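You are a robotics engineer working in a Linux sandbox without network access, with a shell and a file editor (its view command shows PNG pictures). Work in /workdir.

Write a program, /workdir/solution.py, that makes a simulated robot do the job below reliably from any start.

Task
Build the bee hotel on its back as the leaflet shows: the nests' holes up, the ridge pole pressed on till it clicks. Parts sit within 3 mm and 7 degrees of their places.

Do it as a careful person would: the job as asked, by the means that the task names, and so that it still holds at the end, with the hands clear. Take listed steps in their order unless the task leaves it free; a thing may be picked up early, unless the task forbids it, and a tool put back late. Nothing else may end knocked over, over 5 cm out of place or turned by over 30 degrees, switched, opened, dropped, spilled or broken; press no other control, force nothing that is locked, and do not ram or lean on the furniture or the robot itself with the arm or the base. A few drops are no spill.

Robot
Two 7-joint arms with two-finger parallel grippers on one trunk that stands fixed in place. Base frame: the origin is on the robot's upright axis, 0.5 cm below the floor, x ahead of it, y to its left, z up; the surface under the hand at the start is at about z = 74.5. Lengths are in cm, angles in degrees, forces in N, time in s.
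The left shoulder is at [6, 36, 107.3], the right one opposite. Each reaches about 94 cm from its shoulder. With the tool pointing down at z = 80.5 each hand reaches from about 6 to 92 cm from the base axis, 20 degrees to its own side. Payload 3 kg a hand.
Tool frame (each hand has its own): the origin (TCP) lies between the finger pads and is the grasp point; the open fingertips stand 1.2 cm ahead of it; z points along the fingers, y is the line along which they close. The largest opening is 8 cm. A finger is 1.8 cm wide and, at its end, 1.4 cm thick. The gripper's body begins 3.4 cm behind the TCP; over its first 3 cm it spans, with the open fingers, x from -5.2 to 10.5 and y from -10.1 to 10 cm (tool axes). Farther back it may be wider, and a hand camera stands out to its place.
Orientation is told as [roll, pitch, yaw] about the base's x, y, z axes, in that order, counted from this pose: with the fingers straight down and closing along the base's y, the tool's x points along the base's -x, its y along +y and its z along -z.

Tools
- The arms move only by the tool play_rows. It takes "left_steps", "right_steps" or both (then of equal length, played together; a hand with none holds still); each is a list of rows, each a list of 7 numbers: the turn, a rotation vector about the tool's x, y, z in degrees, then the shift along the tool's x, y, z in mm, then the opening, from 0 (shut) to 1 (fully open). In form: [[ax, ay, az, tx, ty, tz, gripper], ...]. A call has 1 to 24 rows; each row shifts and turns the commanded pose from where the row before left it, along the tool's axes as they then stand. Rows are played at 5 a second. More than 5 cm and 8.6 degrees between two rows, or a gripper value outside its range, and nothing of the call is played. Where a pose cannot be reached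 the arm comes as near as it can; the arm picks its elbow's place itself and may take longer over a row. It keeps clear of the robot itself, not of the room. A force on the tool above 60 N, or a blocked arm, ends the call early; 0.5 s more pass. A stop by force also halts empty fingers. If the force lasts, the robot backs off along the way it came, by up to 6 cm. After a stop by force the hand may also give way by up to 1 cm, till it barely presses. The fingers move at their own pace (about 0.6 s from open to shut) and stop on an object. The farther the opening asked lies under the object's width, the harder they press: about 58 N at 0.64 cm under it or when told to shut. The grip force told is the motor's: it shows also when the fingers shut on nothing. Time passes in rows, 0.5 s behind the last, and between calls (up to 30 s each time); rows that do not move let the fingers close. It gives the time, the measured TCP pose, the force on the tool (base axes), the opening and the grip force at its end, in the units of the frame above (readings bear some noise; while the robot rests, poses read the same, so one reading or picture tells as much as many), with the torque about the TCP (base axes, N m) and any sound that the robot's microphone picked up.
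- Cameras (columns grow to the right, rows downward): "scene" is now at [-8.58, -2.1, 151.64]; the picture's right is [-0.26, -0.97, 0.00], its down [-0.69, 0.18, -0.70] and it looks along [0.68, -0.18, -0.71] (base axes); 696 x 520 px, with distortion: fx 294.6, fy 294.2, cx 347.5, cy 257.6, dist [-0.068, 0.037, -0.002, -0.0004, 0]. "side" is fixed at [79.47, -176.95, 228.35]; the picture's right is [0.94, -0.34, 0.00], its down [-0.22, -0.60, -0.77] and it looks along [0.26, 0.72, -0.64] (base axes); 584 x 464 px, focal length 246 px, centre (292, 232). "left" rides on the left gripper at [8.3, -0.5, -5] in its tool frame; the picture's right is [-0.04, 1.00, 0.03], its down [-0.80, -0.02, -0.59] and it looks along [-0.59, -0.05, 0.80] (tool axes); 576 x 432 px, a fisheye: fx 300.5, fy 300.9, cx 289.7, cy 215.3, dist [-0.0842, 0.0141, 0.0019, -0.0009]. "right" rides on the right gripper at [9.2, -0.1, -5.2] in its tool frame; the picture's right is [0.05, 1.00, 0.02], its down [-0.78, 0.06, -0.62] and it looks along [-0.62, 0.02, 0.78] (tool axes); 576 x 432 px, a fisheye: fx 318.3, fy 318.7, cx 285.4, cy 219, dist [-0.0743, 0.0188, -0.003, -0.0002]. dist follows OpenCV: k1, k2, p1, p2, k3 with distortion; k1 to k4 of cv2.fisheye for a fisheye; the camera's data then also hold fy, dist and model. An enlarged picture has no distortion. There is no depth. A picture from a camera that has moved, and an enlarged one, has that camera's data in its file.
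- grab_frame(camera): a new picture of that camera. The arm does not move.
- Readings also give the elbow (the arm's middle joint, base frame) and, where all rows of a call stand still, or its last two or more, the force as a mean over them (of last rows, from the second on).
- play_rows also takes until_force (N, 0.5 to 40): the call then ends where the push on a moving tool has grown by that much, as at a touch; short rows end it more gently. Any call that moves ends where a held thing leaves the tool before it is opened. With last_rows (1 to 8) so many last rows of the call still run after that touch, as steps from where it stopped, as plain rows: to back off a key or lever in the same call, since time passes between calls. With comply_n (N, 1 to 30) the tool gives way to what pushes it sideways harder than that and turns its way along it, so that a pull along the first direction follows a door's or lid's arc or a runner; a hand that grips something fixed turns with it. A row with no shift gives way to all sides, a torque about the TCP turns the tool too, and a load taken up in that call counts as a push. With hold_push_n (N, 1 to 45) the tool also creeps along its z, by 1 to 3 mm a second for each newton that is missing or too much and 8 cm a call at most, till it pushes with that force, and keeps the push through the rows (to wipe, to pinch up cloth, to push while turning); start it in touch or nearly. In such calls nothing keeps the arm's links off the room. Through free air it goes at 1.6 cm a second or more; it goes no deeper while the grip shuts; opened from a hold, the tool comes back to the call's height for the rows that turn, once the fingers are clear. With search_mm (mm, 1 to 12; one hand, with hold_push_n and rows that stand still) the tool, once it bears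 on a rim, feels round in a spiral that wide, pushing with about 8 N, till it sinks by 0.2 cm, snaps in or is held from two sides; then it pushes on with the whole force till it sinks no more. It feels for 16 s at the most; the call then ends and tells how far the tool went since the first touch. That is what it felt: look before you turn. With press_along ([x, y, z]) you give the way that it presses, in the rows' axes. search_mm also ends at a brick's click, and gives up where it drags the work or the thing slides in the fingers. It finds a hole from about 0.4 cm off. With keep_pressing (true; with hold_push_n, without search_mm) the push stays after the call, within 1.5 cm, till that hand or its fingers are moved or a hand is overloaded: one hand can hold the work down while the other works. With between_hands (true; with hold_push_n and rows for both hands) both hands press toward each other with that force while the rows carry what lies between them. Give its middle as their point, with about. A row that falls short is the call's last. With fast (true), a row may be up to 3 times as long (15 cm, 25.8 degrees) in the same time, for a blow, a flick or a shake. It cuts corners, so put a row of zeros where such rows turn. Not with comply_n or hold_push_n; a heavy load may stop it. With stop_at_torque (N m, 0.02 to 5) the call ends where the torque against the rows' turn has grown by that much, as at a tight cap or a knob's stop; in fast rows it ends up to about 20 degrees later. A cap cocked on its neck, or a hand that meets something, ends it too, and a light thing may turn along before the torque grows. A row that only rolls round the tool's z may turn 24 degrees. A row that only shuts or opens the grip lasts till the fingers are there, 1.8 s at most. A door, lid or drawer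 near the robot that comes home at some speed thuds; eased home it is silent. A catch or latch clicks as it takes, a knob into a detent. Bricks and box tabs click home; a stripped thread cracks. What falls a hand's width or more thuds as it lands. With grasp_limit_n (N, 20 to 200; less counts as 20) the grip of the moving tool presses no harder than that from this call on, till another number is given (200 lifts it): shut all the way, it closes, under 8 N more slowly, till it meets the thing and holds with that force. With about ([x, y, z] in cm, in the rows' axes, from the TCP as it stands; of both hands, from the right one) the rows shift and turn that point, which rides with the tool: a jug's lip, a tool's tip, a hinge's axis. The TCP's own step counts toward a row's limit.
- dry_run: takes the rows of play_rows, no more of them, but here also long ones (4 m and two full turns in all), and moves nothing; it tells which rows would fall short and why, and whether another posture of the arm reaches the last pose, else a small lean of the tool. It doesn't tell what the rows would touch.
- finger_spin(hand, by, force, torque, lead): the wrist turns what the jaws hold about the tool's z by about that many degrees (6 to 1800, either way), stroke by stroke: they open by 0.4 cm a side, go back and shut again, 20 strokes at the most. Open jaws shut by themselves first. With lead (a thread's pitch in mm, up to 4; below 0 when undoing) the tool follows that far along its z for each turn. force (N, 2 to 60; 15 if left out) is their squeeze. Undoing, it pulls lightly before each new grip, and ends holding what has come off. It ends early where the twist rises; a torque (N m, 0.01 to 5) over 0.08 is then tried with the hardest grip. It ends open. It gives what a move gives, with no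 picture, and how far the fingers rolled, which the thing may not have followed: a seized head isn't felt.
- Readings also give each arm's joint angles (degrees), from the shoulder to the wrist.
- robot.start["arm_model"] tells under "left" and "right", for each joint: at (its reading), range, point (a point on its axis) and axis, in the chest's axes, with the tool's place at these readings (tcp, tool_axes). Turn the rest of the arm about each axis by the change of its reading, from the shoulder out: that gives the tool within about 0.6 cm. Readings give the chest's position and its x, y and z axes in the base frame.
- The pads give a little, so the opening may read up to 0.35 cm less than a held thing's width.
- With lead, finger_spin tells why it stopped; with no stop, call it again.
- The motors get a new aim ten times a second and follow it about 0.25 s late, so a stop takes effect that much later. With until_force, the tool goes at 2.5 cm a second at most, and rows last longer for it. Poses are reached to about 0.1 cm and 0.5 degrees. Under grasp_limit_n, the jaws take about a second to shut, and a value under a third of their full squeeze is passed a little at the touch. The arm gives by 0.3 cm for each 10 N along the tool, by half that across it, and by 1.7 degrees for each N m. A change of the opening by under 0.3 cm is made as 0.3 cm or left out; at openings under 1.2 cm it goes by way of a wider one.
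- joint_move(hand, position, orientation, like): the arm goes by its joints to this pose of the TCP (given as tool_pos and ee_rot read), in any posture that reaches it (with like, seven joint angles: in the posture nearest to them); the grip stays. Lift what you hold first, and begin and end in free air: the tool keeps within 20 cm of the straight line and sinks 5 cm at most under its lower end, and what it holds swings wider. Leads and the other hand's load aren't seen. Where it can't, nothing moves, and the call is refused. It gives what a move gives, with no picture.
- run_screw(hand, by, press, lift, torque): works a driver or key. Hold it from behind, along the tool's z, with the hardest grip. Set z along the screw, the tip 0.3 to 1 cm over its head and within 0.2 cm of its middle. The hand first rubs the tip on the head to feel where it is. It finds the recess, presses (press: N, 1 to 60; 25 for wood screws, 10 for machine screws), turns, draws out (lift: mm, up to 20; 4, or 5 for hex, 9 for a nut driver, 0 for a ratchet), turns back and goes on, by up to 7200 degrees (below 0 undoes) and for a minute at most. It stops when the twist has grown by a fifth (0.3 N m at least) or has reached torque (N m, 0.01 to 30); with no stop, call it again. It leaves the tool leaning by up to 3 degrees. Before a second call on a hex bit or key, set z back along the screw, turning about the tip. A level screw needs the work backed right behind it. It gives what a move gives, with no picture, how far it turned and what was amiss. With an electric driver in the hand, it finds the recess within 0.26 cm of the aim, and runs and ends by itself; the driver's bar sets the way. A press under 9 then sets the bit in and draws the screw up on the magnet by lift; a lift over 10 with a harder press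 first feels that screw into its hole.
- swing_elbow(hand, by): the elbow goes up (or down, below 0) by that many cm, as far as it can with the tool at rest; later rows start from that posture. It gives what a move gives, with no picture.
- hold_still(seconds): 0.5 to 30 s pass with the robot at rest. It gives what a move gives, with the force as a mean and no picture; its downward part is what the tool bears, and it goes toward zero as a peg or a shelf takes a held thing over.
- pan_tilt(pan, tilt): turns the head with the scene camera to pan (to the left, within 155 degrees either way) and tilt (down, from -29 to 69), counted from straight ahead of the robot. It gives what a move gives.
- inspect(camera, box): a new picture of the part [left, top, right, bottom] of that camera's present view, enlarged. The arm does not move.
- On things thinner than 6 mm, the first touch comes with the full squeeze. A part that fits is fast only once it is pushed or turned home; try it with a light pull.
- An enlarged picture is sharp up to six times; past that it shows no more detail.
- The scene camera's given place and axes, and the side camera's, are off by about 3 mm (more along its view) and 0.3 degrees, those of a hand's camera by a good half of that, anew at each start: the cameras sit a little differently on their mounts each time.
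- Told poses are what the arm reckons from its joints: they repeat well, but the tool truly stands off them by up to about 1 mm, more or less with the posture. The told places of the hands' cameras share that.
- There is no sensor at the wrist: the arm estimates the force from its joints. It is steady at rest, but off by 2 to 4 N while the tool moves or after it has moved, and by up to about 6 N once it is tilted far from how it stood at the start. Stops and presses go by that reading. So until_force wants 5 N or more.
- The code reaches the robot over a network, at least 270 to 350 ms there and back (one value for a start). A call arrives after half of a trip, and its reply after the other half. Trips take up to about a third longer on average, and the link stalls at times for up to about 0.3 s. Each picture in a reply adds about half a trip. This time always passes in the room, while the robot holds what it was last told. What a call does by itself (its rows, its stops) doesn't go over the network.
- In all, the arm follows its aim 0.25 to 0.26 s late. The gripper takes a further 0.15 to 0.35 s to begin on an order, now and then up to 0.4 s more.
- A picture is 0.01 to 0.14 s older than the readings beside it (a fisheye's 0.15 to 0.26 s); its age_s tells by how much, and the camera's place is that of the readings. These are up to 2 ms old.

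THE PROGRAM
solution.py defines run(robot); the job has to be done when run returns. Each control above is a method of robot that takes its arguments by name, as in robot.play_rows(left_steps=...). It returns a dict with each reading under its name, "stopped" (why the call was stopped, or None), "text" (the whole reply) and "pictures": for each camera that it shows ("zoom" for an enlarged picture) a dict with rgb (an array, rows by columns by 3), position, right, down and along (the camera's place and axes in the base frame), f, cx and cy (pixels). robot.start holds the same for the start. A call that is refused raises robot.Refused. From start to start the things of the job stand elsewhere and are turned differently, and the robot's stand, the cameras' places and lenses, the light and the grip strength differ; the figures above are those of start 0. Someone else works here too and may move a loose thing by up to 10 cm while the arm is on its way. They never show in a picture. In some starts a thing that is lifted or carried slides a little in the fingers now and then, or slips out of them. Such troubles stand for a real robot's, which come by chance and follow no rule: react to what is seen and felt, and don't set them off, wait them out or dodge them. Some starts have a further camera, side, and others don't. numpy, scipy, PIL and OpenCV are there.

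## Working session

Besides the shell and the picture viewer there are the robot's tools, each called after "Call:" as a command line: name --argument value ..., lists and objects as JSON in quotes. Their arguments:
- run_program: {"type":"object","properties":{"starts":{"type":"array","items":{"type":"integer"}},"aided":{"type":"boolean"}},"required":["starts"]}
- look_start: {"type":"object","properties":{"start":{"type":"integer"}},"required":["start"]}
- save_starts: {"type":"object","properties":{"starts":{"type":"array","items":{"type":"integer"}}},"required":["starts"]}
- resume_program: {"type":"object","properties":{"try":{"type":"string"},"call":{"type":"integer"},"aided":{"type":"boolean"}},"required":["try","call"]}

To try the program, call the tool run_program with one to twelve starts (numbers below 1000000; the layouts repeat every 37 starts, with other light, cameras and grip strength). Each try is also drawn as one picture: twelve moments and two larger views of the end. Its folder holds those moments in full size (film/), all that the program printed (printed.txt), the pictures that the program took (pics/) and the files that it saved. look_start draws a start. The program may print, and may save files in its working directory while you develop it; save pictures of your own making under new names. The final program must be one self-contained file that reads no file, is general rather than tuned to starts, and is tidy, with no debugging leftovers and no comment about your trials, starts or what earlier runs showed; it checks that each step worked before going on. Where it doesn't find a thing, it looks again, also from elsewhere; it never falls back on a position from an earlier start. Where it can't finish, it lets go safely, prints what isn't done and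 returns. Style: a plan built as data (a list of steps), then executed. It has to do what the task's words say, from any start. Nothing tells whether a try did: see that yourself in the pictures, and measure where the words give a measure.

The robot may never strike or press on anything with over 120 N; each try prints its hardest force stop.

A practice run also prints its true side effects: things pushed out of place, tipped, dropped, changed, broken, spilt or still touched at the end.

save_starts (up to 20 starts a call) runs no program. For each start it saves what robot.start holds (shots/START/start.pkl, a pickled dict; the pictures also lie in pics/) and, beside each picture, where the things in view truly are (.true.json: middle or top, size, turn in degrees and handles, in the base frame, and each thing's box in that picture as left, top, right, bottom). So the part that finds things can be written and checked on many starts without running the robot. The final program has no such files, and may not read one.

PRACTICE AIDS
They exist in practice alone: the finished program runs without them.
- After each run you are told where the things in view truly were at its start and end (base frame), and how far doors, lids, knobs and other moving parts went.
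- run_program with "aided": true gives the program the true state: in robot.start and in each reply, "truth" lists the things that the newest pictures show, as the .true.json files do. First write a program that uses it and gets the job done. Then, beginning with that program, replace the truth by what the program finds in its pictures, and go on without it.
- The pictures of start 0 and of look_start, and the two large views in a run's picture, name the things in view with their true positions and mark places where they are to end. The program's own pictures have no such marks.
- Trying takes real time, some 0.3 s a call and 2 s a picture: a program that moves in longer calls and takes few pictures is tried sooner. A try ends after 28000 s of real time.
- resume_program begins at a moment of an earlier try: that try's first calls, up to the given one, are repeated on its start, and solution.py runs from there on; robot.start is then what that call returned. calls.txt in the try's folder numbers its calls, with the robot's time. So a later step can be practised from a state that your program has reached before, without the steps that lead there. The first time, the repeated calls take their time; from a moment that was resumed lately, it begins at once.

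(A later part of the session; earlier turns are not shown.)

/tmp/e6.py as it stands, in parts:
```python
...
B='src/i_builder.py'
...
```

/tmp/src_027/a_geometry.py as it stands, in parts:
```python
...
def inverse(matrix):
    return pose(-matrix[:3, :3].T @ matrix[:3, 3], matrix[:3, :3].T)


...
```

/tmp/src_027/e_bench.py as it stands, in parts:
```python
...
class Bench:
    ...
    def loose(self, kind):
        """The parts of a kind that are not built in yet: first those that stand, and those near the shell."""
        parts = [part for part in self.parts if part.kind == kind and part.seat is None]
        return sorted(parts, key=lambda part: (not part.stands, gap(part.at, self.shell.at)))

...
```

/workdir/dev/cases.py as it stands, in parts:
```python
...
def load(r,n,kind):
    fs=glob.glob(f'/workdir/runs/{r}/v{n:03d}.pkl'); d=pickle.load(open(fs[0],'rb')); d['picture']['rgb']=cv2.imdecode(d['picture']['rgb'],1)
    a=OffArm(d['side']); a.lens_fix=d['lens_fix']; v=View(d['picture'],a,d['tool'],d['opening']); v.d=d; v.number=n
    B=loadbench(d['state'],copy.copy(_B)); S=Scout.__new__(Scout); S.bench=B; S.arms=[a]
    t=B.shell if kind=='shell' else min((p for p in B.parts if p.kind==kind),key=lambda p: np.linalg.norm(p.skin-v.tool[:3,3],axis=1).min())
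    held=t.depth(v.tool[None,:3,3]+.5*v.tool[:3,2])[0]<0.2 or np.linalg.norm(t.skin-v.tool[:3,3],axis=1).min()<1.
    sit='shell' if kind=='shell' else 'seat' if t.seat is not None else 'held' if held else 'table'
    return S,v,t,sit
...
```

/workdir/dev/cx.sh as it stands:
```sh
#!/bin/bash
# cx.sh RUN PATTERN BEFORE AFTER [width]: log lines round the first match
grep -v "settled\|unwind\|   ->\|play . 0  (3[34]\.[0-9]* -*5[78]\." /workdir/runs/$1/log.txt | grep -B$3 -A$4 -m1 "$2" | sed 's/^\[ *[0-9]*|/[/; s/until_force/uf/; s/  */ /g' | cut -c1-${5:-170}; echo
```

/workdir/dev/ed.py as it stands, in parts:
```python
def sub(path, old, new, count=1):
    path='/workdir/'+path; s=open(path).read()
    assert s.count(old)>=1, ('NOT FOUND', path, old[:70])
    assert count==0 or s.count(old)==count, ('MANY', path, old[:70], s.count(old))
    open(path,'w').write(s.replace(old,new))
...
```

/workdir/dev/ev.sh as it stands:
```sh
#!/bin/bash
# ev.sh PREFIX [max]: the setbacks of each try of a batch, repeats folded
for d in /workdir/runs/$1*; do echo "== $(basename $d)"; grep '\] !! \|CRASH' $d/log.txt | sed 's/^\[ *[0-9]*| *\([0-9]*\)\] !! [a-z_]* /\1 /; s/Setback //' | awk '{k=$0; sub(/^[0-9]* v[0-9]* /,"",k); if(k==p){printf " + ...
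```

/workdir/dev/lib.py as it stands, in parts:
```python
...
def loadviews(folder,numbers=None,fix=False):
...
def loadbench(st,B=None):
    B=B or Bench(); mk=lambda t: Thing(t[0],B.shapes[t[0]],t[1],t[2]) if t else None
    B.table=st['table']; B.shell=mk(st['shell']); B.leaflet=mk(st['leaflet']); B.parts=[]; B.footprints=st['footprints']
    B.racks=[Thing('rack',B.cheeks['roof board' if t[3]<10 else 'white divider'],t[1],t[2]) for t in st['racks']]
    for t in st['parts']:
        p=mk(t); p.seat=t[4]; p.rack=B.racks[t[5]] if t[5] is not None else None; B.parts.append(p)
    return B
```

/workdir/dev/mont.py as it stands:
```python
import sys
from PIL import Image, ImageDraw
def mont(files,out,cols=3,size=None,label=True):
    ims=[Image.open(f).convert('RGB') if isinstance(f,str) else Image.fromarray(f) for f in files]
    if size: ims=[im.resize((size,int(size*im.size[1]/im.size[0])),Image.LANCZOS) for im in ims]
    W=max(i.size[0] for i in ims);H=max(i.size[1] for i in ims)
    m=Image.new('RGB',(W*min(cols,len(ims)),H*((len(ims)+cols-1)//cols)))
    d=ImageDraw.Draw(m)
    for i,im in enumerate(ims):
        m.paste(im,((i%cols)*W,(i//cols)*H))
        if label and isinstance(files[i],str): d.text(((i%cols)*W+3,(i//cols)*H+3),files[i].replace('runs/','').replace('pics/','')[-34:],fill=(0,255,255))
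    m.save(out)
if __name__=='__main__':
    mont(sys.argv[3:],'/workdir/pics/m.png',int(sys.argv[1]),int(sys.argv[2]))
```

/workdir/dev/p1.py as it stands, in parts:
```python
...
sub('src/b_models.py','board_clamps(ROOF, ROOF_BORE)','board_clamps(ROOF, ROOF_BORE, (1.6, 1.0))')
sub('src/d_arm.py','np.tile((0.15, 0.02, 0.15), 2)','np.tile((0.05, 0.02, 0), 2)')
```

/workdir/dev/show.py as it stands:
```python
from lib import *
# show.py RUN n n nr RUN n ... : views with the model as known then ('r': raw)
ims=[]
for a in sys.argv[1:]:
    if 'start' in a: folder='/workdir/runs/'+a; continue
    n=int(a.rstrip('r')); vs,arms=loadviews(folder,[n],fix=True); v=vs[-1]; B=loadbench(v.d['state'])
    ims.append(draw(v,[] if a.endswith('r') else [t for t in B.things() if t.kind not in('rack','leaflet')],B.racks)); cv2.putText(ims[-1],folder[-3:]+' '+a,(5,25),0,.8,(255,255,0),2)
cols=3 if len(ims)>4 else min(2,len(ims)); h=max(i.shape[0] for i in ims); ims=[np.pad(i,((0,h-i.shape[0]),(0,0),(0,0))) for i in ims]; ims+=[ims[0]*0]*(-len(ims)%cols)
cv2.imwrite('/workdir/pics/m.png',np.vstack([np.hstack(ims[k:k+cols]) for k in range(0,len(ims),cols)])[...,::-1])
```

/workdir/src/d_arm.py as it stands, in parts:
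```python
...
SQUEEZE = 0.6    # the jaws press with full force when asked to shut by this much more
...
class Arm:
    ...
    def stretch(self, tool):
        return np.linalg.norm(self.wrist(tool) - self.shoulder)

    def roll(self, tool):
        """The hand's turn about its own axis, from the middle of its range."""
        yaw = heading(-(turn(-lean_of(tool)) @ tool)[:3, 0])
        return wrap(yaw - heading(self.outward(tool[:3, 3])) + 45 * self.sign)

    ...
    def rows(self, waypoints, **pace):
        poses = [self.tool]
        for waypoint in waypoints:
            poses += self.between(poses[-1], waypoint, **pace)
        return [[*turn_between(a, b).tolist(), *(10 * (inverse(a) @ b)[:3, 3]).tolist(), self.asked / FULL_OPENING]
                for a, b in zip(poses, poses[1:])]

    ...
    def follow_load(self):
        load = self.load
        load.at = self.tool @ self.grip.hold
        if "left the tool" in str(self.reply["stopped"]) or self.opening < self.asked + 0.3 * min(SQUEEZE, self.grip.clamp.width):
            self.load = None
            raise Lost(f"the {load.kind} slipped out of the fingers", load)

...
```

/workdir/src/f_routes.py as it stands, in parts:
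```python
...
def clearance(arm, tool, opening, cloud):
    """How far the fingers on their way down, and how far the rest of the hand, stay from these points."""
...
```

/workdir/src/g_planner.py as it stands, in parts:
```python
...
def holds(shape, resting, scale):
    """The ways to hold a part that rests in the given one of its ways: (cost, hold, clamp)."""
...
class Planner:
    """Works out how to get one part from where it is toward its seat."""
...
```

```bash
cd /workdir; python - <<'EOF'
import pickle,glob
d=pickle.load(open(sorted(glob.glob('/workdir/shots/*/start.pkl'))[0],'rb'))
import pprint; pprint.pprint(d['arm_model']['left'],width=200)
EOF
```

```text
{'at': [26.42, 27.45, 4.92, 90.92, -2.59, 61.74, 32.03],
 'axis': [[0.0, 0.0, -1.0], [0.4449, 0.8956, 0.0], [-0.4128, 0.2051, -0.8874], [0.5115, 0.8584, -0.0396], [-0.747, 0.4669, 0.4734], [0.5302, 0.8479, 0.0003], [-0.0003, -0.0002, 1.0]],
 'point': [[6.0, 36.0, 0.0], [6.0, 36.0, 0.0], [19.04, 29.52, 28.04], [25.26, 25.64, 24.25], [57.45, 5.96, 13.34], [57.45, 5.96, 13.34], [64.91, 1.29, 2.64]],
 'range': [[-164.0, 164.0], [-99.0, 99.0], [-164.0, 164.0], [6.0, 174.0], [-164.0, 164.0], [-33.0, 179.0], [-209.0, 119.0]],
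 'slides': [False, False, False, False, False, False, False],
 'tcp': [64.92, 1.3, -7.36],
 'tool_axes': [[-1.0, -0.0003, -0.0003], [-0.0003, 1.0, 0.0002], [0.0003, 0.0002, -1.0]]}
```

```bash
cd /workdir && cat dev/lib.py | head -30; cat dev/build.sh; cd dev; cat > t51.py <<'EOF'
from lib import *
vs,arms=loadviews('/workdir/runs/032_start362',[112]); B=loadbench(vs[0].d['state']); arms=list(arms.values())
p=B.loose('drilled log')[0]; print(p.middle,B.table,p.scale,[np.linalg.norm((p.middle-a.shoulder)[:2]) for a in arms],arms[0].shoulder)
P=Planner(B,arms,p); rows=[]
for c,hold,cl in holds(p.shape,p.resting,p.scale):
    for a in arms:
        T=p.at@inverse(hold)
        if abs(a.roll(T))<150: rows.append((a.stretch(T),a.side,np.round(cl.tips,1).tolist(),round(np.degrees(np.arcsin(T[2,0]))),clearance(a,T,4.8,P.cloud)))
for r in sorted(rows)[:5]: print(r)
EOF
python t51.py
```

```text
import glob,json,sys,time,os,pickle,types
sys.path.insert(0,'/workdir/dev')
from mont import mont
for _f in sorted(glob.glob('/workdir/src/[a-y]_*.py')): exec(compile(open(_f).read(),_f,'exec'))
np.set_printoptions(precision=2,suppress=True,linewidth=160)
class FakeArm:
    def __init__(s): s.lens_fix=np.eye(4)
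class NoHand:
    def hides(s,e,p): return np.zeros(len(p),bool)
def oldview(png,arm):
    c=json.load(open(png[:-4]+'.json')); c['rgb']=cv2.imread(png)[...,::-1].copy()
    told=pose(c['position'],np.column_stack([c[k] for k in ('right','down','along')]))
    told[:3,:3]=Rotation.from_matrix(told[:3,:3]).as_matrix()
    v=View(c,arm,told@pose((0,0,-60)),8.); v.name=png; return v
def truth(s):
    seen={}
    for f in glob.glob(f'/workdir/shots/{s%37}/pics/*.true.json'):
        for t in json.load(open(f))['things']: seen[(t['name'],tuple(t['centre']))]=t
    return list(seen.values())
def nearest(view,px,n,w):
    o,c=view.crossings(px,n,w); i=np.arange(len(px)),(c*np.exp(-(o/w)**2)).argmax(1); return o[i],c[i]
def draw(view,things,others=(),k=1,crop=False,gamma=.7):
    im=(255*(np.asarray(view.picture['rgb'])/255.)**gamma).astype('uint8')
    im=cv2.resize(im,None,fx=k,fy=k,interpolation=cv2.INTER_CUBIC); al=[]
    for t in things:
        p,px,n,_,_=view.edges(t,[o for o in [*things,*others] if o is not t])
        if not len(p): continue
        off,cl=nearest(view,px,n,3)
        for q,o,c in zip(px,off,cl):
            cv2.circle(im,tuple(np.round(((q+.5)*k-.5)*16).astype(int).tolist()),22,(0,255,255) if abs(o)<1.2 and c>.4 else (255,0,255),-1,cv2.LINE_AA,4)
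#!/bin/bash
# build.sh [extra files...] : concatenates src + extras into solution.py
cd /workdir; cat src/[a-z]_*.py "$@" > solution.py; python3 -m py_compile solution.py && wc -l solution.py
[90.76  1.44 77.08] 73.87723828621776 0.9993967928715562 [np.float64(91.53184690279556), np.float64(92.65748830177486)] [  6.   36.  107.3]
(np.float64(72.9504072208447), 'left', [-0.2, 0.7, 5.0], -41, (np.float64(2.0), np.float64(1.334809857768617)))
(np.float64(72.9504072208447), 'left', [-0.2, 0.7, 5.0], 41, (np.float64(2.0), np.float64(1.334809857768617)))
(np.float64(73.3283232498353), 'left', [-0.5, 0.5, 5.0], 41, (np.float64(2.0), np.float64(2.0)))
(np.float64(73.32832324983531), 'left', [-0.5, 0.5, 5.0], -41, (np.float64(2.0), np.float64(2.0)))
(np.float64(73.51222856885857), 'left', [0.0, 0.0, 5.0], -41, (np.float64(2.0), np.float64(1.3875216303634614)))
```

```bash
cd /workdir/dev && python - <<'EOF'
from ed import *
sub('src/d_arm.py','''        load = self.load
        load.at = self.tool @ self.grip.hold
        if "left the tool" in str(self.reply["stopped"]) or self.opening < self.asked + 0.3 * min(SQUEEZE, self.grip.clamp.width):
''','''        load, empty = self.load, self.asked + 0.3 * min(SQUEEZE, self.grip.clamp.width)
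        load.at = self.tool @ self.grip.hold
        if "left the tool" in str(self.reply["stopped"]) or self.opening < empty:
''')
EOF
cd /workdir && dev/build.sh dev/hooks.py
```

```text
2263 solution.py
```

Call:
run_program --starts '[370,373,376,379,382,385,388,391,394,397,400,403]'

```text
start 370: the program ran to its end; ended at 1064 s after 485 calls; force stops 0; side effects: none; picture: runs/033_start370/film.png
truly, at the start (base frame, cm): bee hotel shell middle [64.6, -27.9, 77.4], turned 100.0 degrees; slotted divider middle [50.2, 2.4, 77.5], turned 69.0 degrees; slotted divider middle [54.0, 1.0, 77.5], turned 69.0 degrees; slotted divider middle [57.8, -0.5, 77.5], turned 69.0 degrees; slotted divider middle [61.5, -1.9, 77.5], turned 69.0 degrees; drilled log middle [44.5, -64.5, 77.7], turned -57.0 degrees; cane bundle middle [48.8, -13.3, 77.7], turned -7.0 degrees; drilled log middle [44.6, -28.7, 77.7], turned -12.0 degrees; cane bundle middle [73.8, -49.2, 77.7], turned -16.0 degrees; slotted nest block middle [46.7, -46.2, 77.7], turned -14.0 degrees; cane bundle middle [51.3, -36.5, 77.7], turned -16.0 degrees; drilled log middle [58.3, -43.3, 77.7], turned -16.0 degrees; cane bundle middle [55.5, -56.2, 77.7], turned 17.0 degrees; drilled log middle [64.0, -54.0, 77.7], turned -37.0 degrees; gable block middle [80.1, 11.7, 76.7], turned 29.0 degrees; roof board middle [60.9, 16.7, 79.1], turned -119.0 degrees
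truly, at the end (base frame, cm): bee hotel shell middle [65.2, -28.1, 77.4], turned 100.0 degrees; slotted divider middle [71.0, -27.1, 78.1], turned 100.0 degrees; slotted divider middle [66.3, -27.9, 78.1], turned 100.0 degrees; slotted divider middle [69.0, -29.9, 78.1], turned 10.0 degrees; slotted divider middle [68.2, -25.1, 78.1], turned 10.0 degrees; drilled log middle [64.7, -33.0, 79.1], turned 38.0 degrees; cane bundle middle [69.3, -32.1, 79.1], turned 45.0 degrees; drilled log middle [72.6, -21.9, 79.1], turned 37.0 degrees; cane bundle middle [64.0, -28.1, 79.1], turned 43.0 degrees; slotted nest block middle [68.7, -27.5, 79.1], turned -80.0 degrees; cane bundle middle [67.8, -22.7, 79.1], turned 44.0 degrees; drilled log middle [74.2, -31.3, 79.1], turned -169.0 degrees; cane bundle middle [73.4, -26.7, 79.1], turned 99.0 degrees; drilled log middle [63.1, -23.5, 79.1], turned 38.0 degrees; gable block middle [58.5, -29.1, 78.1], turned 100.0 degrees; roof board middle [59.3, -35.0, 79.7], turned -50.0 degrees
The bee hotel is built.

start 373: the program ran to its end; ended at 1409 s after 623 calls; force stops 0; side effects: none; picture: runs/033_start373/film.png
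truly, at the start (base frame, cm): bee hotel shell middle [78.1, -9.4, 77.6], turned 180.0 degrees; slotted divider middle [61.7, 15.1, 77.7], turned 82.0 degrees; slotted divider middle [57.5, 15.6, 77.7], turned 82.0 degrees; slotted divider middle [53.3, 16.2, 77.7], turned 82.0 degrees; slotted divider middle [65.8, 14.5, 77.7], turned 82.0 degrees; drilled log middle [60.7, -17.5, 77.9], turned -1.0 degrees; cane bundle middle [63.1, -30.0, 77.9], turned 145.0 degrees; drilled log middle [53.2, -17.6, 77.9], turned -82.0 degrees; cane bundle middle [57.2, -35.0, 77.9], turned -127.0 degrees; slotted nest block middle [66.0, -39.6, 77.9], turned -42.0 degrees; cane bundle middle [86.3, -28.5, 77.9], turned -115.0 degrees; drilled log middle [57.4, -44.8, 77.9], turned -8.0 degrees; cane bundle middle [72.6, -26.1, 77.9], turned 49.0 degrees; drilled log middle [77.5, -47.0, 77.9], turned 78.0 degrees; gable block middle [78.4, 34.3, 76.8], turned 108.0 degrees; roof board middle [64.9, 35.0, 79.3], turned 101.0 degrees
truly, at the end (base frame, cm): bee hotel shell middle [63.0, -7.5, 77.6], turned 120.0 degrees; slotted divider middle [64.0, -6.9, 78.3], turned 120.0 degrees; slotted divider middle [68.3, -4.4, 78.3], turned 120.0 degrees; slotted divider middle [67.4, -7.8, 78.3], turned 30.0 degrees; slotted divider middle [64.9, -3.5, 78.3], turned 30.0 degrees; drilled log middle [73.0, -7.6, 79.4], turned -91.0 degrees; cane bundle middle [61.9, -8.1, 79.4], turned 16.0 degrees; drilled log middle [68.0, 1.0, 79.4], turned 3.0 degrees; cane bundle middle [70.6, -3.1, 79.4], turned -53.0 degrees; slotted nest block middle [66.2, -5.6, 79.4], turned -60.0 degrees; cane bundle middle [68.7, -10.0, 79.4], turned -151.0 degrees; drilled log middle [59.3, -3.8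, 79.4], turned 60.0 degrees; cane bundle middle [63.6, -1.2, 79.4], turned 119.0 degrees; drilled log middle [64.2, -12.6, 79.4], turned 178.0 degrees; gable block middle [56.9, -11.0, 78.3], turned 120.0 degrees; roof board middle [53.7, -5.7, 79.9], turned 90.0 degrees
The bee hotel is built.

start 376: the program ran to its end; ended at 1146 s after 498 calls; force stops 0; side effects: none; picture: runs/033_start376/film.png
truly, at the start (base frame, cm): bee hotel shell middle [76.2, 7.3, 77.4], turned -98.0 degrees; slotted divider middle [69.7, 29.9, 77.5], turned -68.0 degrees; slotted divider middle [66.0, 28.4, 77.5], turned 112.0 degrees; slotted divider middle [62.2, 26.8, 77.5], turned 112.0 degrees; slotted divider middle [58.5, 25.3, 77.5], turned -68.0 degrees; drilled log middle [60.0, 1.3, 77.7], turned -69.0 degrees; cane bundle middle [80.7, -12.4, 77.7], turned 149.0 degrees; drilled log middle [65.6, -21.3, 77.7], turned -63.0 degrees; cane bundle middle [80.8, -21.9, 77.7], turned -96.0 degrees; slotted nest block middle [73.5, -30.6, 77.7], turned -107.0 degrees; cane bundle middle [70.4, -12.5, 77.7], turned 107.0 degrees; drilled log middle [90.2, -10.0, 77.7], turned -115.0 degrees; cane bundle middle [72.9, -39.3, 77.7], turned 41.0 degrees; drilled log middle [64.0, -8.8, 77.7], turned 68.0 degrees; gable block middle [81.4, 49.6, 76.7], turned 64.0 degrees; roof board middle [52.0, 47.8, 79.1], turned 94.0 degrees
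truly, at the end (base frame, cm): bee hotel shell middle [68.7, 6.9, 77.4], turned -41.0 degrees; slotted divider middle [64.8, 2.4, 78.1], turned -41.0 degrees; slotted divider middle [68.0, 6.1, 78.1], turned 139.0 degrees; slotted divider middle [64.6, 5.8, 78.1], turned 49.0 degrees; slotted divider middle [68.2, 2.7, 78.1], turned -131.0 degrees; drilled log middle [66.8, -2.5, 79.1], turned -132.0 degrees; cane bundle middle [69.5, 7.7, 79.1], turned 82.0 degrees; drilled log middle [73.1, 4.7, 79.1], turned -6.0 degrees; cane bundle middle [62.6, 7.4, 79.1], turned -119.0 degrees; slotted nest block middle [66.4, 4.3, 79.1], turned -41.0 degrees; cane bundle middle [70.0, 1.2, 79.1], turned 37.0 degrees; drilled log middle [66.0, 11.0, 79.1], turned -134.0 degrees; cane bundle middle [63.3, 0.7, 79.1], turned -45.0 degrees; drilled log middle [59.6, 3.8, 79.1], turned 19.0 degrees; gable block middle [73.2, 11.9, 78.1], turned -41.0 degrees; roof board middle [68.9, 16.0, 79.7], turned 169.0 degrees
The bee hotel is built.

start 379: the program ran to its end; ended at 1164 s after 514 calls; force stops 0; side effects: none; picture: runs/033_start379/film.png
truly, at the start (base frame, cm): bee hotel shell middle [70.6, -21.8, 76.5], turned -115.0 degrees; slotted divider middle [65.2, 0.6, 76.6], turned 74.0 degrees; slotted divider middle [57.9, 2.6, 76.6], turned 74.0 degrees; slotted divider middle [61.5, 1.6, 76.6], turned 74.0 degrees; slotted divider middle [54.2, 3.6, 76.6], turned 74.0 degrees; drilled log middle [65.7, -39.9, 76.8], turned -59.0 degrees; cane bundle middle [64.9, -65.2, 76.8], turned -23.0 degrees; drilled log middle [53.0, -52.5, 76.8], turned -53.0 degrees; cane bundle middle [73.0, -56.0, 76.8], turned -170.0 degrees; slotted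 nest block middle [53.9, -70.5, 76.8], turned 27.0 degrees; cane bundle middle [46.8, -30.4, 76.8], turned -74.0 degrees; drilled log middle [52.2, -36.1, 76.8], turned 95.0 degrees; cane bundle middle [67.6, -46.3, 76.8], turned 96.0 degrees; drilled log middle [75.5, -42.6, 76.8], turned -178.0 degrees; gable block middle [75.1, 12.1, 75.9], turned 92.0 degrees; roof board middle [54.1, 19.5, 78.1], turned 107.0 degrees
truly, at the end (base frame, cm): bee hotel shell middle [70.9, -21.7, 76.5], turned -114.0 degrees; slotted divider middle [69.9, -21.2, 77.2], turned 66.0 degrees; slotted divider middle [65.8, -19.4, 77.2], turned 66.0 degrees; slotted divider middle [66.9, -22.4, 77.2], turned -24.0 degrees; slotted divider middle [68.8, -18.3, 77.2], turned -24.0 degrees; drilled log middle [65.5, -14.5, 78.2], turned -59.0 degrees; cane bundle middle [63.7, -18.4, 78.2], turned -174.0 degrees; drilled log middle [73.8, -18.1, 78.2], turned -143.0 degrees; cane bundle middle [69.6, -16.3, 78.2], turned 126.0 degrees; slotted nest block middle [67.8, -20.3, 78.2], turned 66.0 degrees; cane bundle middle [66.1, -24.4, 78.2], turned -144.0 degrees; drilled log middle [61.9, -22.6, 78.2], turned 6.0 degrees; cane bundle middle [71.9, -22.1, 78.2], turned -37.0 degrees; drilled log middle [70.1, -26.3, 78.2], turned -172.0 degrees; gable block middle [76.7, -24.3, 77.2], turned -114.0 degrees; roof board middle [74.6, -29.3, 78.7], turned 36.0 degrees
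The bee hotel is built.

start 382: the program ran to its end; ended at 1122 s after 500 calls; force stops 0; side effects: none; picture: runs/033_start382/film.png
truly, at the start (base frame, cm): bee hotel shell middle [75.2, -4.9, 76.8], turned -177.0 degrees; slotted divider middle [61.3, 19.8, 76.9], turned -75.0 degrees; slotted divider middle [57.7, 18.8, 76.9], turned 105.0 degrees; slotted divider middle [54.0, 17.9, 76.9], turned -75.0 degrees; slotted divider middle [64.9, 20.8, 76.9], turned 105.0 degrees; drilled log middle [62.4, -25.0, 77.1], turned 27.0 degrees; cane bundle middle [55.3, -10.4, 77.1], turned 83.0 degrees; drilled log middle [82.2, -29.1, 77.1], turned -18.0 degrees; cane bundle middle [60.6, -41.6, 77.1], turned -67.0 degrees; slotted nest block middle [57.3, -31.8, 77.1], turned 50.0 degrees; cane bundle middle [71.8, -26.6, 77.1], turned 120.0 degrees; drilled log middle [74.8, -53.3, 77.1], turned -106.0 degrees; cane bundle middle [79.6, -43.0, 77.1], turned 179.0 degrees; drilled log middle [68.9, -38.3, 77.1], turned -27.0 degrees; gable block middle [81.3, 24.0, 76.1], turned 159.0 degrees; roof board middle [54.6, 35.0, 78.3], turned 92.0 degrees
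truly, at the end (base frame, cm): bee hotel shell middle [61.4, -1.2, 76.8], turned -177.0 degrees; slotted divider middle [61.1, 4.3, 77.4], turned 3.0 degrees; slotted divider middle [61.3, -0.2, 77.4], turned 3.0 degrees; slotted divider middle [59.0, 2.0, 77.4], turned -87.0 degrees; slotted divider middle [63.5, 2.2, 77.4], turned 93.0 degrees; drilled log middle [65.4, 6.7, 78.4], turned -53.0 degrees; cane bundle middle [56.8, 1.9, 78.4], turned -118.0 degrees; drilled log middle [56.5, 6.2, 78.4], turned 125.0 degrees; cane bundle middle [65.6, 2.3, 78.4], turned 152.0 degrees; slotted nest block middle [61.1, 2.1, 78.4], turned -177.0 degrees; cane bundle middle [61.3, -2.4, 78.4], turned 59.0 degrees; drilled log middle [66.0, -2.2, 78.4], turned 63.0 degrees; cane bundle middle [61.0, 6.5, 78.4], turned 153.0 degrees; drilled log middle [56.9, -2.7, 78.4], turned -85.0 degrees; gable block middle [61.7, -7.5, 77.4], turned -177.0 degrees; roof board middle [67.2, -7.4, 78.9], turned 33.0 degrees
The bee hotel is built.

start 385: the program ran to its end; ended at 1169 s after 535 calls; force stops 0; side effects: none; picture: runs/033_start385/film.png
truly, at the start (base frame, cm): bee hotel shell middle [70.2, -10.2, 77.8], turned -67.0 degrees; slotted divider middle [58.3, 14.6, 77.9], turned 114.0 degrees; slotted divider middle [51.0, 11.2, 77.9], turned -66.0 degrees; slotted divider middle [62.0, 16.2, 77.9], turned -66.0 degrees; slotted divider middle [54.7, 12.9, 77.9], turned 114.0 degrees; drilled log middle [86.9, -25.2, 78.1], turned -149.0 degrees; cane bundle middle [61.7, -51.4, 78.1], turned -62.0 degrees; drilled log middle [79.5, -42.1, 78.1], turned 158.0 degrees; cane bundle middle [62.8, -27.7, 78.1], turned -147.0 degrees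; slotted nest block middle [59.1, -35.5, 78.1], turned -52.0 degrees; cane bundle middle [75.1, -51.3, 78.1], turned 80.0 degrees; drilled log middle [66.7, -34.8, 78.1], turned -160.0 degrees; cane bundle middle [72.3, -32.9, 78.1], turned 129.0 degrees; drilled log middle [55.4, -18.0, 78.1], turned 0.0 degrees; gable block middle [70.9, 15.8, 77.0], turned 107.0 degrees; roof board middle [50.8, 32.9, 79.4], turned 93.0 degrees
truly, at the end (base frame, cm): bee hotel shell middle [65.4, -4.4, 77.8], turned -7.0 degrees; slotted divider middle [65.2, -5.5, 78.5], turned -7.0 degrees; slotted divider middle [64.7, -10.3, 78.5], turned 173.0 degrees; slotted divider middle [62.6, -7.5, 78.5], turned -97.0 degrees; slotted divider middle [67.4, -8.1, 78.5], turned 83.0 degrees; drilled log middle [70.4, -3.6, 79.5], turned 85.0 degrees; cane bundle middle [60.3, -7.1, 79.5], turned -66.0 degrees; drilled log middle [60.8, -2.5, 79.5], turned 176.0 degrees; cane bundle middle [69.8, -8.3, 79.5], turned 173.0 degrees; slotted nest block middle [65.0, -7.8, 79.5], turned 173.0 degrees; cane bundle middle [64.4, -12.6, 79.5], turned 52.0 degrees; drilled log middle [69.1, -13.1, 79.5], turned -155.0 degrees; cane bundle middle [65.6, -3.2, 79.5], turned 128.0 degrees; drilled log middle [59.6, -12.0, 79.5], turned -6.0 degrees; gable block middle [66.2, 2.4, 78.5], turned -7.0 degrees; roof board middle [60.4, 3.2, 80.0], turned 23.0 degrees
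The bee hotel is built.

start 388: the program ran to its end; ended at 1228 s after 532 calls; force stops 0; side effects: none; picture: runs/033_start388/film.png
truly, at the start (base frame, cm): bee hotel shell middle [78.5, 5.8, 75.9], turned -87.0 degrees; slotted divider middle [64.8, 27.7, 76.0], turned 99.0 degrees; slotted divider middle [68.6, 28.3, 76.0], turned 99.0 degrees; slotted divider middle [57.4, 26.5, 76.0], turned 99.0 degrees; slotted divider middle [61.1, 27.1, 76.0], turned 99.0 degrees; drilled log middle [86.0, -14.7, 76.2], turned 131.0 degrees; cane bundle middle [81.1, -18.6, 76.2], turned -151.0 degrees; drilled log middle [67.6, -7.3, 76.2], turned 178.0 degrees; cane bundle middle [58.0, 14.0, 76.2], turned 0.0 degrees; slotted nest block middle [90.1, -24.7, 76.2], turned -106.0 degrees; cane bundle middle [80.7, -9.5, 76.2], turned -32.0 degrees; drilled log middle [68.2, -22.0, 76.2], turned 99.0 degrees; cane bundle middle [82.4, -34.0, 76.2], turned -69.0 degrees; drilled log middle [63.6, -31.0, 76.2], turned 98.0 degrees; gable block middle [75.1, 45.0, 75.2], turned 30.0 degrees; roof board middle [60.3, 42.0, 77.4], turned 94.0 degrees
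truly, at the end (base frame, cm): bee hotel shell middle [66.6, -2.9, 75.9], turned -14.0 degrees; slotted divider middle [66.4, -4.0, 76.5], turned 166.0 degrees; slotted divider middle [65.3, -8.3, 76.5], turned -14.0 degrees; slotted divider middle [68.0, -6.7, 76.5], turned 76.0 degrees; slotted divider middle [63.6, -5.6, 76.5], turned 76.0 degrees; drilled log middle [69.1, -11.5, 77.5], turned 75.0 degrees; cane bundle middle [70.1, -7.2, 77.5], turned 167.0 degrees; drilled log middle [71.3, -2.8, 77.5], turned 164.0 degrees; cane bundle middle [66.9, -1.9, 77.5], turned -17.0 degrees; slotted nest block middle [65.8, -6.2, 77.5], turned 166.0 degrees; cane bundle middle [61.4, -5.0, 77.5], turned -71.0 degrees; drilled log middle [60.3, -9.3, 77.5], turned 45.0 degrees; cane bundle middle [64.6, -10.5, 77.5], turned -134.0 degrees; drilled log middle [62.6, -0.8, 77.5], turned 107.0 degrees; gable block middle [68.2, 3.1, 76.5], turned -14.0 degrees; roof board middle [62.8, 4.6, 78.0], turned 16.0 degrees
The bee hotel is built.

start 391: the program ran to its end; ended at 1073 s after 470 calls; force stops 0; side effects: none; picture: runs/033_start391/film.png
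truly, at the start (base frame, cm): bee hotel shell middle [69.5, -28.4, 76.6], turned -84.0 degrees; slotted divider middle [58.8, -2.4, 76.7], turned 89.0 degrees; slotted divider middle [55.0, -2.3, 76.7], turned 89.0 degrees; slotted divider middle [51.3, -2.3, 76.7], turned 89.0 degrees; slotted divider middle [62.5, -2.5, 76.7], turned 89.0 degrees; drilled log middle [51.0, -21.0, 76.8], turned -165.0 degrees; cane bundle middle [61.0, -50.6, 76.8], turned -6.0 degrees; drilled log middle [50.6, -57.1, 76.8], turned 176.0 degrees; cane bundle middle [50.7, -37.0, 76.8], turned -100.0 degrees; slotted nest block middle [54.0, -43.2, 76.8], turned 112.0 degrees; cane bundle middle [74.3, -49.8, 76.8], turned 159.0 degrees; drilled log middle [66.3, -55.1, 76.8], turned -89.0 degrees; cane bundle middle [49.0, -31.2, 76.8], turned -90.0 degrees; drilled log middle [61.8, -41.8, 76.8], turned 103.0 degrees; gable block middle [73.8, -8.7, 75.9], turned -163.0 degrees; roof board middle [54.5, 14.9, 78.1], turned 81.0 degrees
truly, at the end (base frame, cm): bee hotel shell middle [69.6, -28.3, 76.6], turned -85.0 degrees; slotted divider middle [68.5, -28.4, 77.2], turned 95.0 degrees; slotted divider middle [64.1, -28.8, 77.2], turned 95.0 degrees; slotted divider middle [66.1, -26.4, 77.2], turned 5.0 degrees; slotted divider middle [66.5, -30.8, 77.2], turned 5.0 degrees; drilled log middle [62.2, -33.3, 78.1], turned 153.0 degrees; cane bundle middle [61.9, -28.9, 78.1], turned -122.0 degrees; drilled log middle [70.4, -23.8, 78.1], turned 128.0 degrees; cane bundle middle [70.7, -28.3, 78.1], turned 151.0 degrees; slotted nest block middle [66.3, -28.5, 78.1], turned 95.0 degrees; cane bundle middle [66.0, -24.2, 78.1], turned -174.0 degrees; drilled log middle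 [71.1, -32.6, 78.1], turned 154.0 degrees; cane bundle middle [66.7, -33.0, 78.1], turned -139.0 degrees; drilled log middle [61.5, -24.5, 78.1], turned 124.0 degrees; gable block middle [75.8, -27.8, 77.2], turned -85.0 degrees; roof board middle [75.5, -22.4, 78.7], turned 125.0 degrees
The bee hotel is built.

start 394: the program ran to its end; ended at 2064 s after 862 calls; force stops 0; side effects: bh log0 on the floor; picture: runs/033_start394/film.png
truly, at the start (base frame, cm): bee hotel shell middle [70.4, -2.0, 76.4], turned -106.0 degrees; slotted divider middle [64.6, 20.7, 76.5], turned -85.0 degrees; slotted divider middle [60.8, 20.3, 76.5], turned 95.0 degrees; slotted divider middle [57.0, 19.9, 76.5], turned -85.0 degrees; slotted divider middle [68.4, 21.0, 76.5], turned 95.0 degrees; drilled log middle [50.7, -34.1, 76.7], turned -93.0 degrees; cane bundle middle [71.8, -46.6, 76.7], turned -146.0 degrees; drilled log middle [57.1, -19.7, 76.7], turned -143.0 degrees; cane bundle middle [56.1, -32.5, 76.7], turned -136.0 degrees; slotted nest block middle [75.8, -24.9, 76.7], turned 99.0 degrees; cane bundle middle [68.9, -38.8, 76.7], turned 70.0 degrees; drilled log middle [49.9, -11.2, 76.7], turned 56.0 degrees; cane bundle middle [47.7, -22.3, 76.7], turned 15.0 degrees; drilled log middle [65.4, -28.5, 76.7], turned 13.0 degrees; gable block middle [81.5, 33.9, 75.7], turned -179.0 degrees; roof board middle [65.4, 37.9, 78.0], turned 89.0 degrees
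truly, at the end (base frame, cm): bee hotel shell middle [60.7, -0.2, 76.4], turned -106.0 degrees; slotted divider middle [55.4, 1.3, 77.0], turned -106.0 degrees; slotted divider middle [59.7, 0.1, 77.0], turned 74.0 degrees; slotted divider middle [56.9, -1.5, 77.0], turned -16.0 degrees; slotted divider middle [58.2, 2.9, 77.0], turned 164.0 degrees; drilled log middle [-4.4, -57.4, 1.5], turned -41.0 degrees; cane bundle middle [53.2, 2.0, 78.0], turned 107.0 degrees; drilled log middle [51.9, -2.5, 78.0], turned 72.0 degrees; cane bundle middle [61.9, -0.6, 78.0], turned 164.0 degrees; slotted nest block middle [57.5, 0.7, 78.0], turned -106.0 degrees; cane bundle middle [58.7, 5.1, 78.0], turned 14.0 degrees; drilled log middle [54.5, 6.2, 78.0], turned 18.0 degrees; cane bundle middle [56.3, -3.7, 78.0], turned -94.0 degrees; drilled log middle [60.7, -5.1, 78.0], turned 18.0 degrees; gable block middle [81.5, 33.9, 75.7], turned -179.0 degrees; roof board middle [65.4, 37.9, 78.0], turned 89.0 degrees
Stopped, as no drilled log is to be had. Not built in: drilled log, gable block, roof board, roof board, ridge pole.

start 397: the program ran to its end; ended at 1253 s after 562 calls; force stops 0; side effects: none; picture: runs/033_start397/film.png
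truly, at the start (base frame, cm): bee hotel shell middle [70.6, -27.2, 77.8], turned -84.0 degrees; slotted divider middle [54.6, 1.0, 77.9], turned 94.0 degrees; slotted divider middle [58.4, 1.2, 77.9], turned 94.0 degrees; slotted divider middle [62.3, 1.5, 77.9], turned 94.0 degrees; slotted divider middle [66.1, 1.8, 77.9], turned 94.0 degrees; drilled log middle [58.1, -47.0, 78.1], turned 30.0 degrees; cane bundle middle [77.3, -44.2, 78.1], turned 160.0 degrees; drilled log middle [46.6, -62.6, 78.1], turned 83.0 degrees; cane bundle middle [62.7, -44.1, 78.1], turned -96.0 degrees; slotted nest block middle [46.5, -45.4, 78.1], turned -141.0 degrees; cane bundle middle [55.1, -61.0, 78.1], turned -67.0 degrees; drilled log middle [73.6, -69.6, 78.1], turned 171.0 degrees; cane bundle middle [52.4, -39.1, 78.1], turned 17.0 degrees; drilled log middle [50.6, -26.2, 78.1], turned 102.0 degrees; gable block middle [83.3, 0.4, 77.1], turned 158.0 degrees; roof board middle [61.9, 19.1, 79.4], turned 43.0 degrees
truly, at the end (base frame, cm): bee hotel shell middle [65.6, -16.8, 77.8], turned 36.0 degrees; slotted divider middle [68.9, -21.4, 78.5], turned 36.0 degrees; slotted divider middle [66.2, -17.7, 78.5], turned 36.0 degrees; slotted divider middle [65.7, -21.0, 78.5], turned 126.0 degrees; slotted divider middle [69.4, -18.2, 78.5], turned 126.0 degrees; drilled log middle [73.9, -20.6, 79.4], turned 35.0 degrees; cane bundle middle [63.8, -22.4, 79.4], turned 158.0 degrees; drilled log middle [68.6, -13.1, 79.4], turned 95.0 degrees; cane bundle middle [64.9, -15.9, 79.4], turned -66.0 degrees; slotted nest block middle [67.6, -19.6, 79.4], turned -144.0 degrees; cane bundle middle [70.3, -23.4, 79.4], turned -67.0 degrees; drilled log middle [61.2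, -18.6, 79.4], turned -22.0 degrees; cane bundle middle [71.2, -16.8, 79.4], turned 36.0 degrees; drilled log middle [66.4, -26.0, 79.4], turned 95.0 degrees; gable block middle [61.7, -11.7, 78.5], turned 36.0 degrees; roof board middle [57.1, -14.8, 79.9], turned 67.0 degrees
The bee hotel is built.

start 400: the program ran to its end; ended at 1123 s after 505 calls; force stops 0; side effects: none; picture: runs/033_start400/film.png
truly, at the start (base frame, cm): bee hotel shell middle [60.3, -13.7, 76.9], turned -178.0 degrees; slotted divider middle [59.7, 24.0, 77.0], turned 170.0 degrees; slotted divider middle [60.4, 28.1, 77.0], turned 170.0 degrees; slotted divider middle [61.1, 32.3, 77.0], turned 170.0 degrees; slotted divider middle [61.8, 36.4, 77.0], turned 170.0 degrees; drilled log middle [53.2, -40.3, 77.2], turned 0.0 degrees; cane bundle middle [74.1, -57.5, 77.2], turned 8.0 degrees; drilled log middle [78.7, -18.9, 77.2], turned 142.0 degrees; cane bundle middle [81.9, -41.2, 77.2], turned 134.0 degrees; slotted nest block middle [47.8, -43.0, 77.2], turned -162.0 degrees; cane bundle middle [56.9, -52.8, 77.2], turned 67.0 degrees; drilled log middle [49.2, -53.0, 77.2], turned -13.0 degrees; cane bundle middle [68.2, -39.8, 77.2], turned 8.0 degrees; drilled log middle [61.9, -37.4, 77.2], turned -92.0 degrees; gable block middle [76.5, 19.5, 76.2], turned 177.0 degrees; roof board middle [66.9, 10.7, 78.6], turned -11.0 degrees
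truly, at the end (base frame, cm): bee hotel shell middle [60.4, -13.6, 76.9], turned -178.0 degrees; slotted divider middle [60.3, -12.5, 77.6], turned -178.0 degrees; slotted divider middle [60.1, -7.4, 77.6], turned -178.0 degrees; slotted divider middle [57.7, -10.1, 77.6], turned 92.0 degrees; slotted divider middle [62.8, -9.8, 77.6], turned 92.0 degrees; drilled log middle [55.6, -15.1, 78.7], turned -53.0 degrees; cane bundle middle [60.0, -5.0, 78.7], turned -41.0 degrees; drilled log middle [65.0, -4.8, 78.7], turned 61.0 degrees; cane bundle middle [60.5, -14.9, 78.7], turned 137.0 degrees; slotted nest block middle [60.2, -9.9, 78.7], turned -178.0 degrees; cane bundle middle [65.2, -9.8, 78.7], turned -99.0 degrees; drilled log middle [65.5, -14.7, 78.7], turned 124.0 degrees; cane bundle middle [55.3, -10.2, 78.7], turned -164.0 degrees; drilled log middle [55.1, -5.3, 78.7], turned 61.0 degrees; gable block middle [60.7, -20.7, 77.6], turned -178.0 degrees; roof board middle [66.8, -20.6, 79.3], turned -148.0 degrees
The bee hotel is built.

start 403: the program ran to its end; ended at 1376 s after 594 calls; force stops 0; side effects: none; picture: runs/033_start403/film.png
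truly, at the start (base frame, cm): bee hotel shell middle [71.2, -1.2, 77.0], turned -85.0 degrees; slotted divider middle [55.8, 17.3, 77.1], turned 94.0 degrees; slotted divider middle [59.8, 17.6, 77.1], turned 94.0 degrees; slotted divider middle [63.8, 17.9, 77.1], turned 94.0 degrees; slotted divider middle [67.9, 18.2, 77.1], turned 94.0 degrees; drilled log middle [80.8, -18.7, 77.3], turned -63.0 degrees; cane bundle middle [61.5, -33.2, 77.3], turned -99.0 degrees; drilled log middle [68.4, -20.3, 77.3], turned -155.0 degrees; cane bundle middle [75.9, -40.0, 77.3], turned 69.0 degrees; slotted nest block middle [76.8, -25.1, 77.3], turned -94.0 degrees; cane bundle middle [54.1, -18.0, 77.3], turned 46.0 degrees; drilled log middle [52.8, -10.9, 77.3], turned 136.0 degrees; cane bundle middle [75.6, -47.7, 77.3], turned -115.0 degrees; drilled log middle [59.9, -45.3, 77.3], turned 29.0 degrees; gable block middle [79.8, 28.3, 76.3], turned 74.0 degrees; roof board middle [58.5, 42.1, 78.7], turned 120.0 degrees
truly, at the end (base frame, cm): bee hotel shell middle [61.8, -2.3, 77.0], turned -100.0 degrees; slotted divider middle [60.7, -2.1, 77.7], turned 80.0 degrees; slotted divider middle [55.9, -1.3, 77.7], turned 80.0 degrees; slotted divider middle [57.9, -4.1, 77.7], turned 170.0 degrees; slotted divider middle [58.7, 0.7, 77.7], turned 170.0 degrees; drilled log middle [62.3, -7.2, 78.7], turned -73.0 degrees; cane bundle middle [63.0, -2.5, 78.7], turned 137.0 degrees; drilled log middle [52.7, -5.6, 78.7], turned 113.0 degrees; cane bundle middle [59.1, 3.0, 78.7], turned 5.0 degrees; slotted nest block middle [58.2, -1.7, 78.7], turned -99.0 degrees; cane bundle middle [57.4, -6.3, 78.7], turned -50.0 degrees; drilled log middle [54.4, 3.9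, 78.7], turned 114.0 degrees; cane bundle middle [53.5, -0.8, 78.7], turned 140.0 degrees; drilled log middle [63.9, 2.1, 78.7], turned -43.0 degrees; gable block middle [68.4, -3.6, 77.7], turned -100.0 degrees; roof board middle [67.5, -9.3, 79.3], turned 49.0 degrees
The bee hotel is built.
```

```bash
cd /workdir && dev/ev.sh 033 | cut -c1-190; dev/cx.sh 033_start394 '!!' 8 22 190
```

```text
== 033_start370
998 v117 the ridge pole did not get down to its seat
== 033_start373
949 v105 Lost the fingers missed the gable block +v116 +v127
== 033_start376

== 033_start379
516 v70 Lost the cane bundle slipped out of the fingers
== 033_start382
140 v24 Lost the cane bundle is not where it should be
== 033_start385
759 v100 Lost the drilled log slipped out of the fingers
1014 v134 Lost the ridge pole is not where it should be
== 033_start388
517 v68 Lost the cane bundle is not where it should be
== 033_start391
424 v62 Lost the cane bundle is not where it should be
== 033_start394
822 v95 Lost the drilled log slipped out of the fingers
950 v116 Lost the drilled log is not where it should be
1116 v146 Lost no drilled log is to be had +v176 +v206 +v236 +v266 +v296
== 033_start397
712 v92 Lost the drilled log slipped out of the fingers
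788 v104 Lost the drilled log is not where it should be
== 033_start400
792 v99 Lost the gable block is not where it should be
== 033_start403
299 v43 Lost the white divider slipped out of the fingers
577 v84 Lost the nest block is not where it should be
971 v123 Lost the drilled log slipped out of the fingers
[ 804] refit drilled log v94 [ 0.01 -0.09 -0.02] [0.2 0. 0.4] [0.77 1. 0.61] 118
[ 804] proud -0.02
[ 804] STEP [12] drilled log
[ 804] hop [ 50.74 -34.09 76.61] ('seat', 'right', 'cost 0.5 short 0.35', 'pitch -0', '(-4.80 4.80 1.40|yaw 30.0 tilt 0.0)')
[ 809] refit drilled log v95 [-0.1 0.05 -0.05] [ 0. -0. 0.2] [0.84 1. 1. ] 148
[ 814] play r 12 {'uf': 8.0} (50.68 -34.06 79.08|yaw 129.3 tilt 0.2) F [ 1.2 0.2 -0.4] open 5.17 
[ 816] play r 0 (50.68 -34.06 79.08|yaw 129.3 tilt 0.2) F [ 1.3 0.5 -0.2] open 3.67 
[ 818] hop [ 50.61 -34.03 79.02] ('seat', 'right', 'cost 0.5 short 0.35', 'pitch 0', '(-4.80 4.80 1.40|yaw 30.0 tilt 0.0)')
[ 822] !! build v95 Lost the drilled log slipped out of the fingers
[ 822] !!! RECOVER Lost the drilled log slipped out of the fingers
[ 826] play r 0 (63.77 -12.23 88.17|yaw 94.5 tilt 0.1) F [ 0.4 -0.1 -0.3] open 3.08 {'heard': 'thud'}
[ 930] survey done; missing {}
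[ 930] STEP [12] drilled log
[ 950] !! refit v116 Lost the drilled log is not where it should be
[ 950] !!! RECOVER Lost the drilled log is not where it should be
[ 954] play l 0 (44.18 -0.58 90.55|yaw -99.1 tilt 22.2) F [-0.8 1.5 -0.2] open 7.99 
[1116] survey done; missing {'drilled log': 1}
[1116] STEP [12] drilled log
[1116] !! build v146 Lost no drilled log is to be had
[1116] !!! RECOVER Lost no drilled log is to be had
[1138] play r 0 (43.02 -20.05 117.02|yaw 0.4 tilt 0.1) F [1.8 0.3 0.4] open 8.01 
[1301] survey done; missing {'drilled log': 1}
[1301] STEP [12] drilled log
[1301] !! build v176 Lost no drilled log is to be had
[1301] !!! RECOVER Lost no drilled log is to be had
[1321] play r 0 (42.97 -20.09 116.99|yaw 0.1 tilt 0.1) F [0.6 0.4 0.6] open 8.01 
[1484] survey done; missing {'drilled log': 1}
[1484] STEP [12] drilled log
[1484] !! build v206 Lost no drilled log is to be had
[1484] !!! RECOVER Lost no drilled log is to be had
[1506] play r 0 (42.92 -20.17 116.97|yaw 0.3 tilt 0.1) F [ 0.2 -0.7 0.7] open 8.01 
```

```bash
cd /workdir && awk '$2>812 && $2<832' runs/033_start394/calls.txt | cut -c1-300; ls runs/033_start394/film; cd dev; python show.py 033_start394 95r 101r 103r 105r 116r 98r; cat t47.py | head -30
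```

```text
352 814.1 s play_rows
353 816.4 s play_rows
354 818.3 s play_rows
355 821.5 s play_rows
356 823.9 s play_rows
357 825.2 s play_rows
358 826.4 s play_rows
359 828.3 s play_rows
00_0s.png
01_51s.png
02_129s.png
03_213s.png
04_335s.png
05_466s.png
06_724s.png
07_950s.png
08_1199s.png
09_1478s.png
10_1735s.png
11_2064s.png
# every slip: where the hand was, and how the part came to rest
from lib import *
import re
for run in sorted(glob.glob('/workdir/runs/0[123]*_start*')):
    if not os.path.exists(run+'/log.txt'): continue
    L=open(run+'/log.txt').read().split('\n')
    for i,l in enumerate(L):
        m=re.search(r'!! \w+ v(\d+) Lost the (.*) slipped out',l)
        if not m or m[2] not in NESTS+('ridge pole',) or not any(' hop [' in x for x in L[:i]): continue
        n=int(m[1]); kind=m[2]
        try: a,b=[pickle.load(open(run+'/v%03d.pkl'%k,'rb'))['state'] for k in (n+1,n+11)]
        except Exception: continue
        plays=[re.search(r'\((\S+) (\S+) (\S+)\|.*open (\S+)',x) for x in L[i+1:i+5] if 'play' in x]
        h=[[float(v) for v in p.groups()] for p in plays if float(p[4])<3.7][:1]
        h=h[0][:3] if h else [0,0,0]
        pick=[re.search(r'hop \[(.*?)\]',x) for x in L[:i] if ' hop [' in x][-1][1].split()
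        old=[p[1] for p in a['parts'] if p[0]==kind]
        new=[p[1] for p in b['parts'] if p[0]==kind and p[4] is None and all(gap(p[1],o)>0.5 for o in old)]
        print(run[-12:],kind[:4],'from',np.array(pick,float)[:2].round(),'hand',np.round(h[:2]),'h %.0f'%(h[2]-a['table']),'->',[(T[:2,3].round(),round(T[2,3]-a['table'],1),'UP' if T[2,2]>.9 else 'LYING') for T in new])
```

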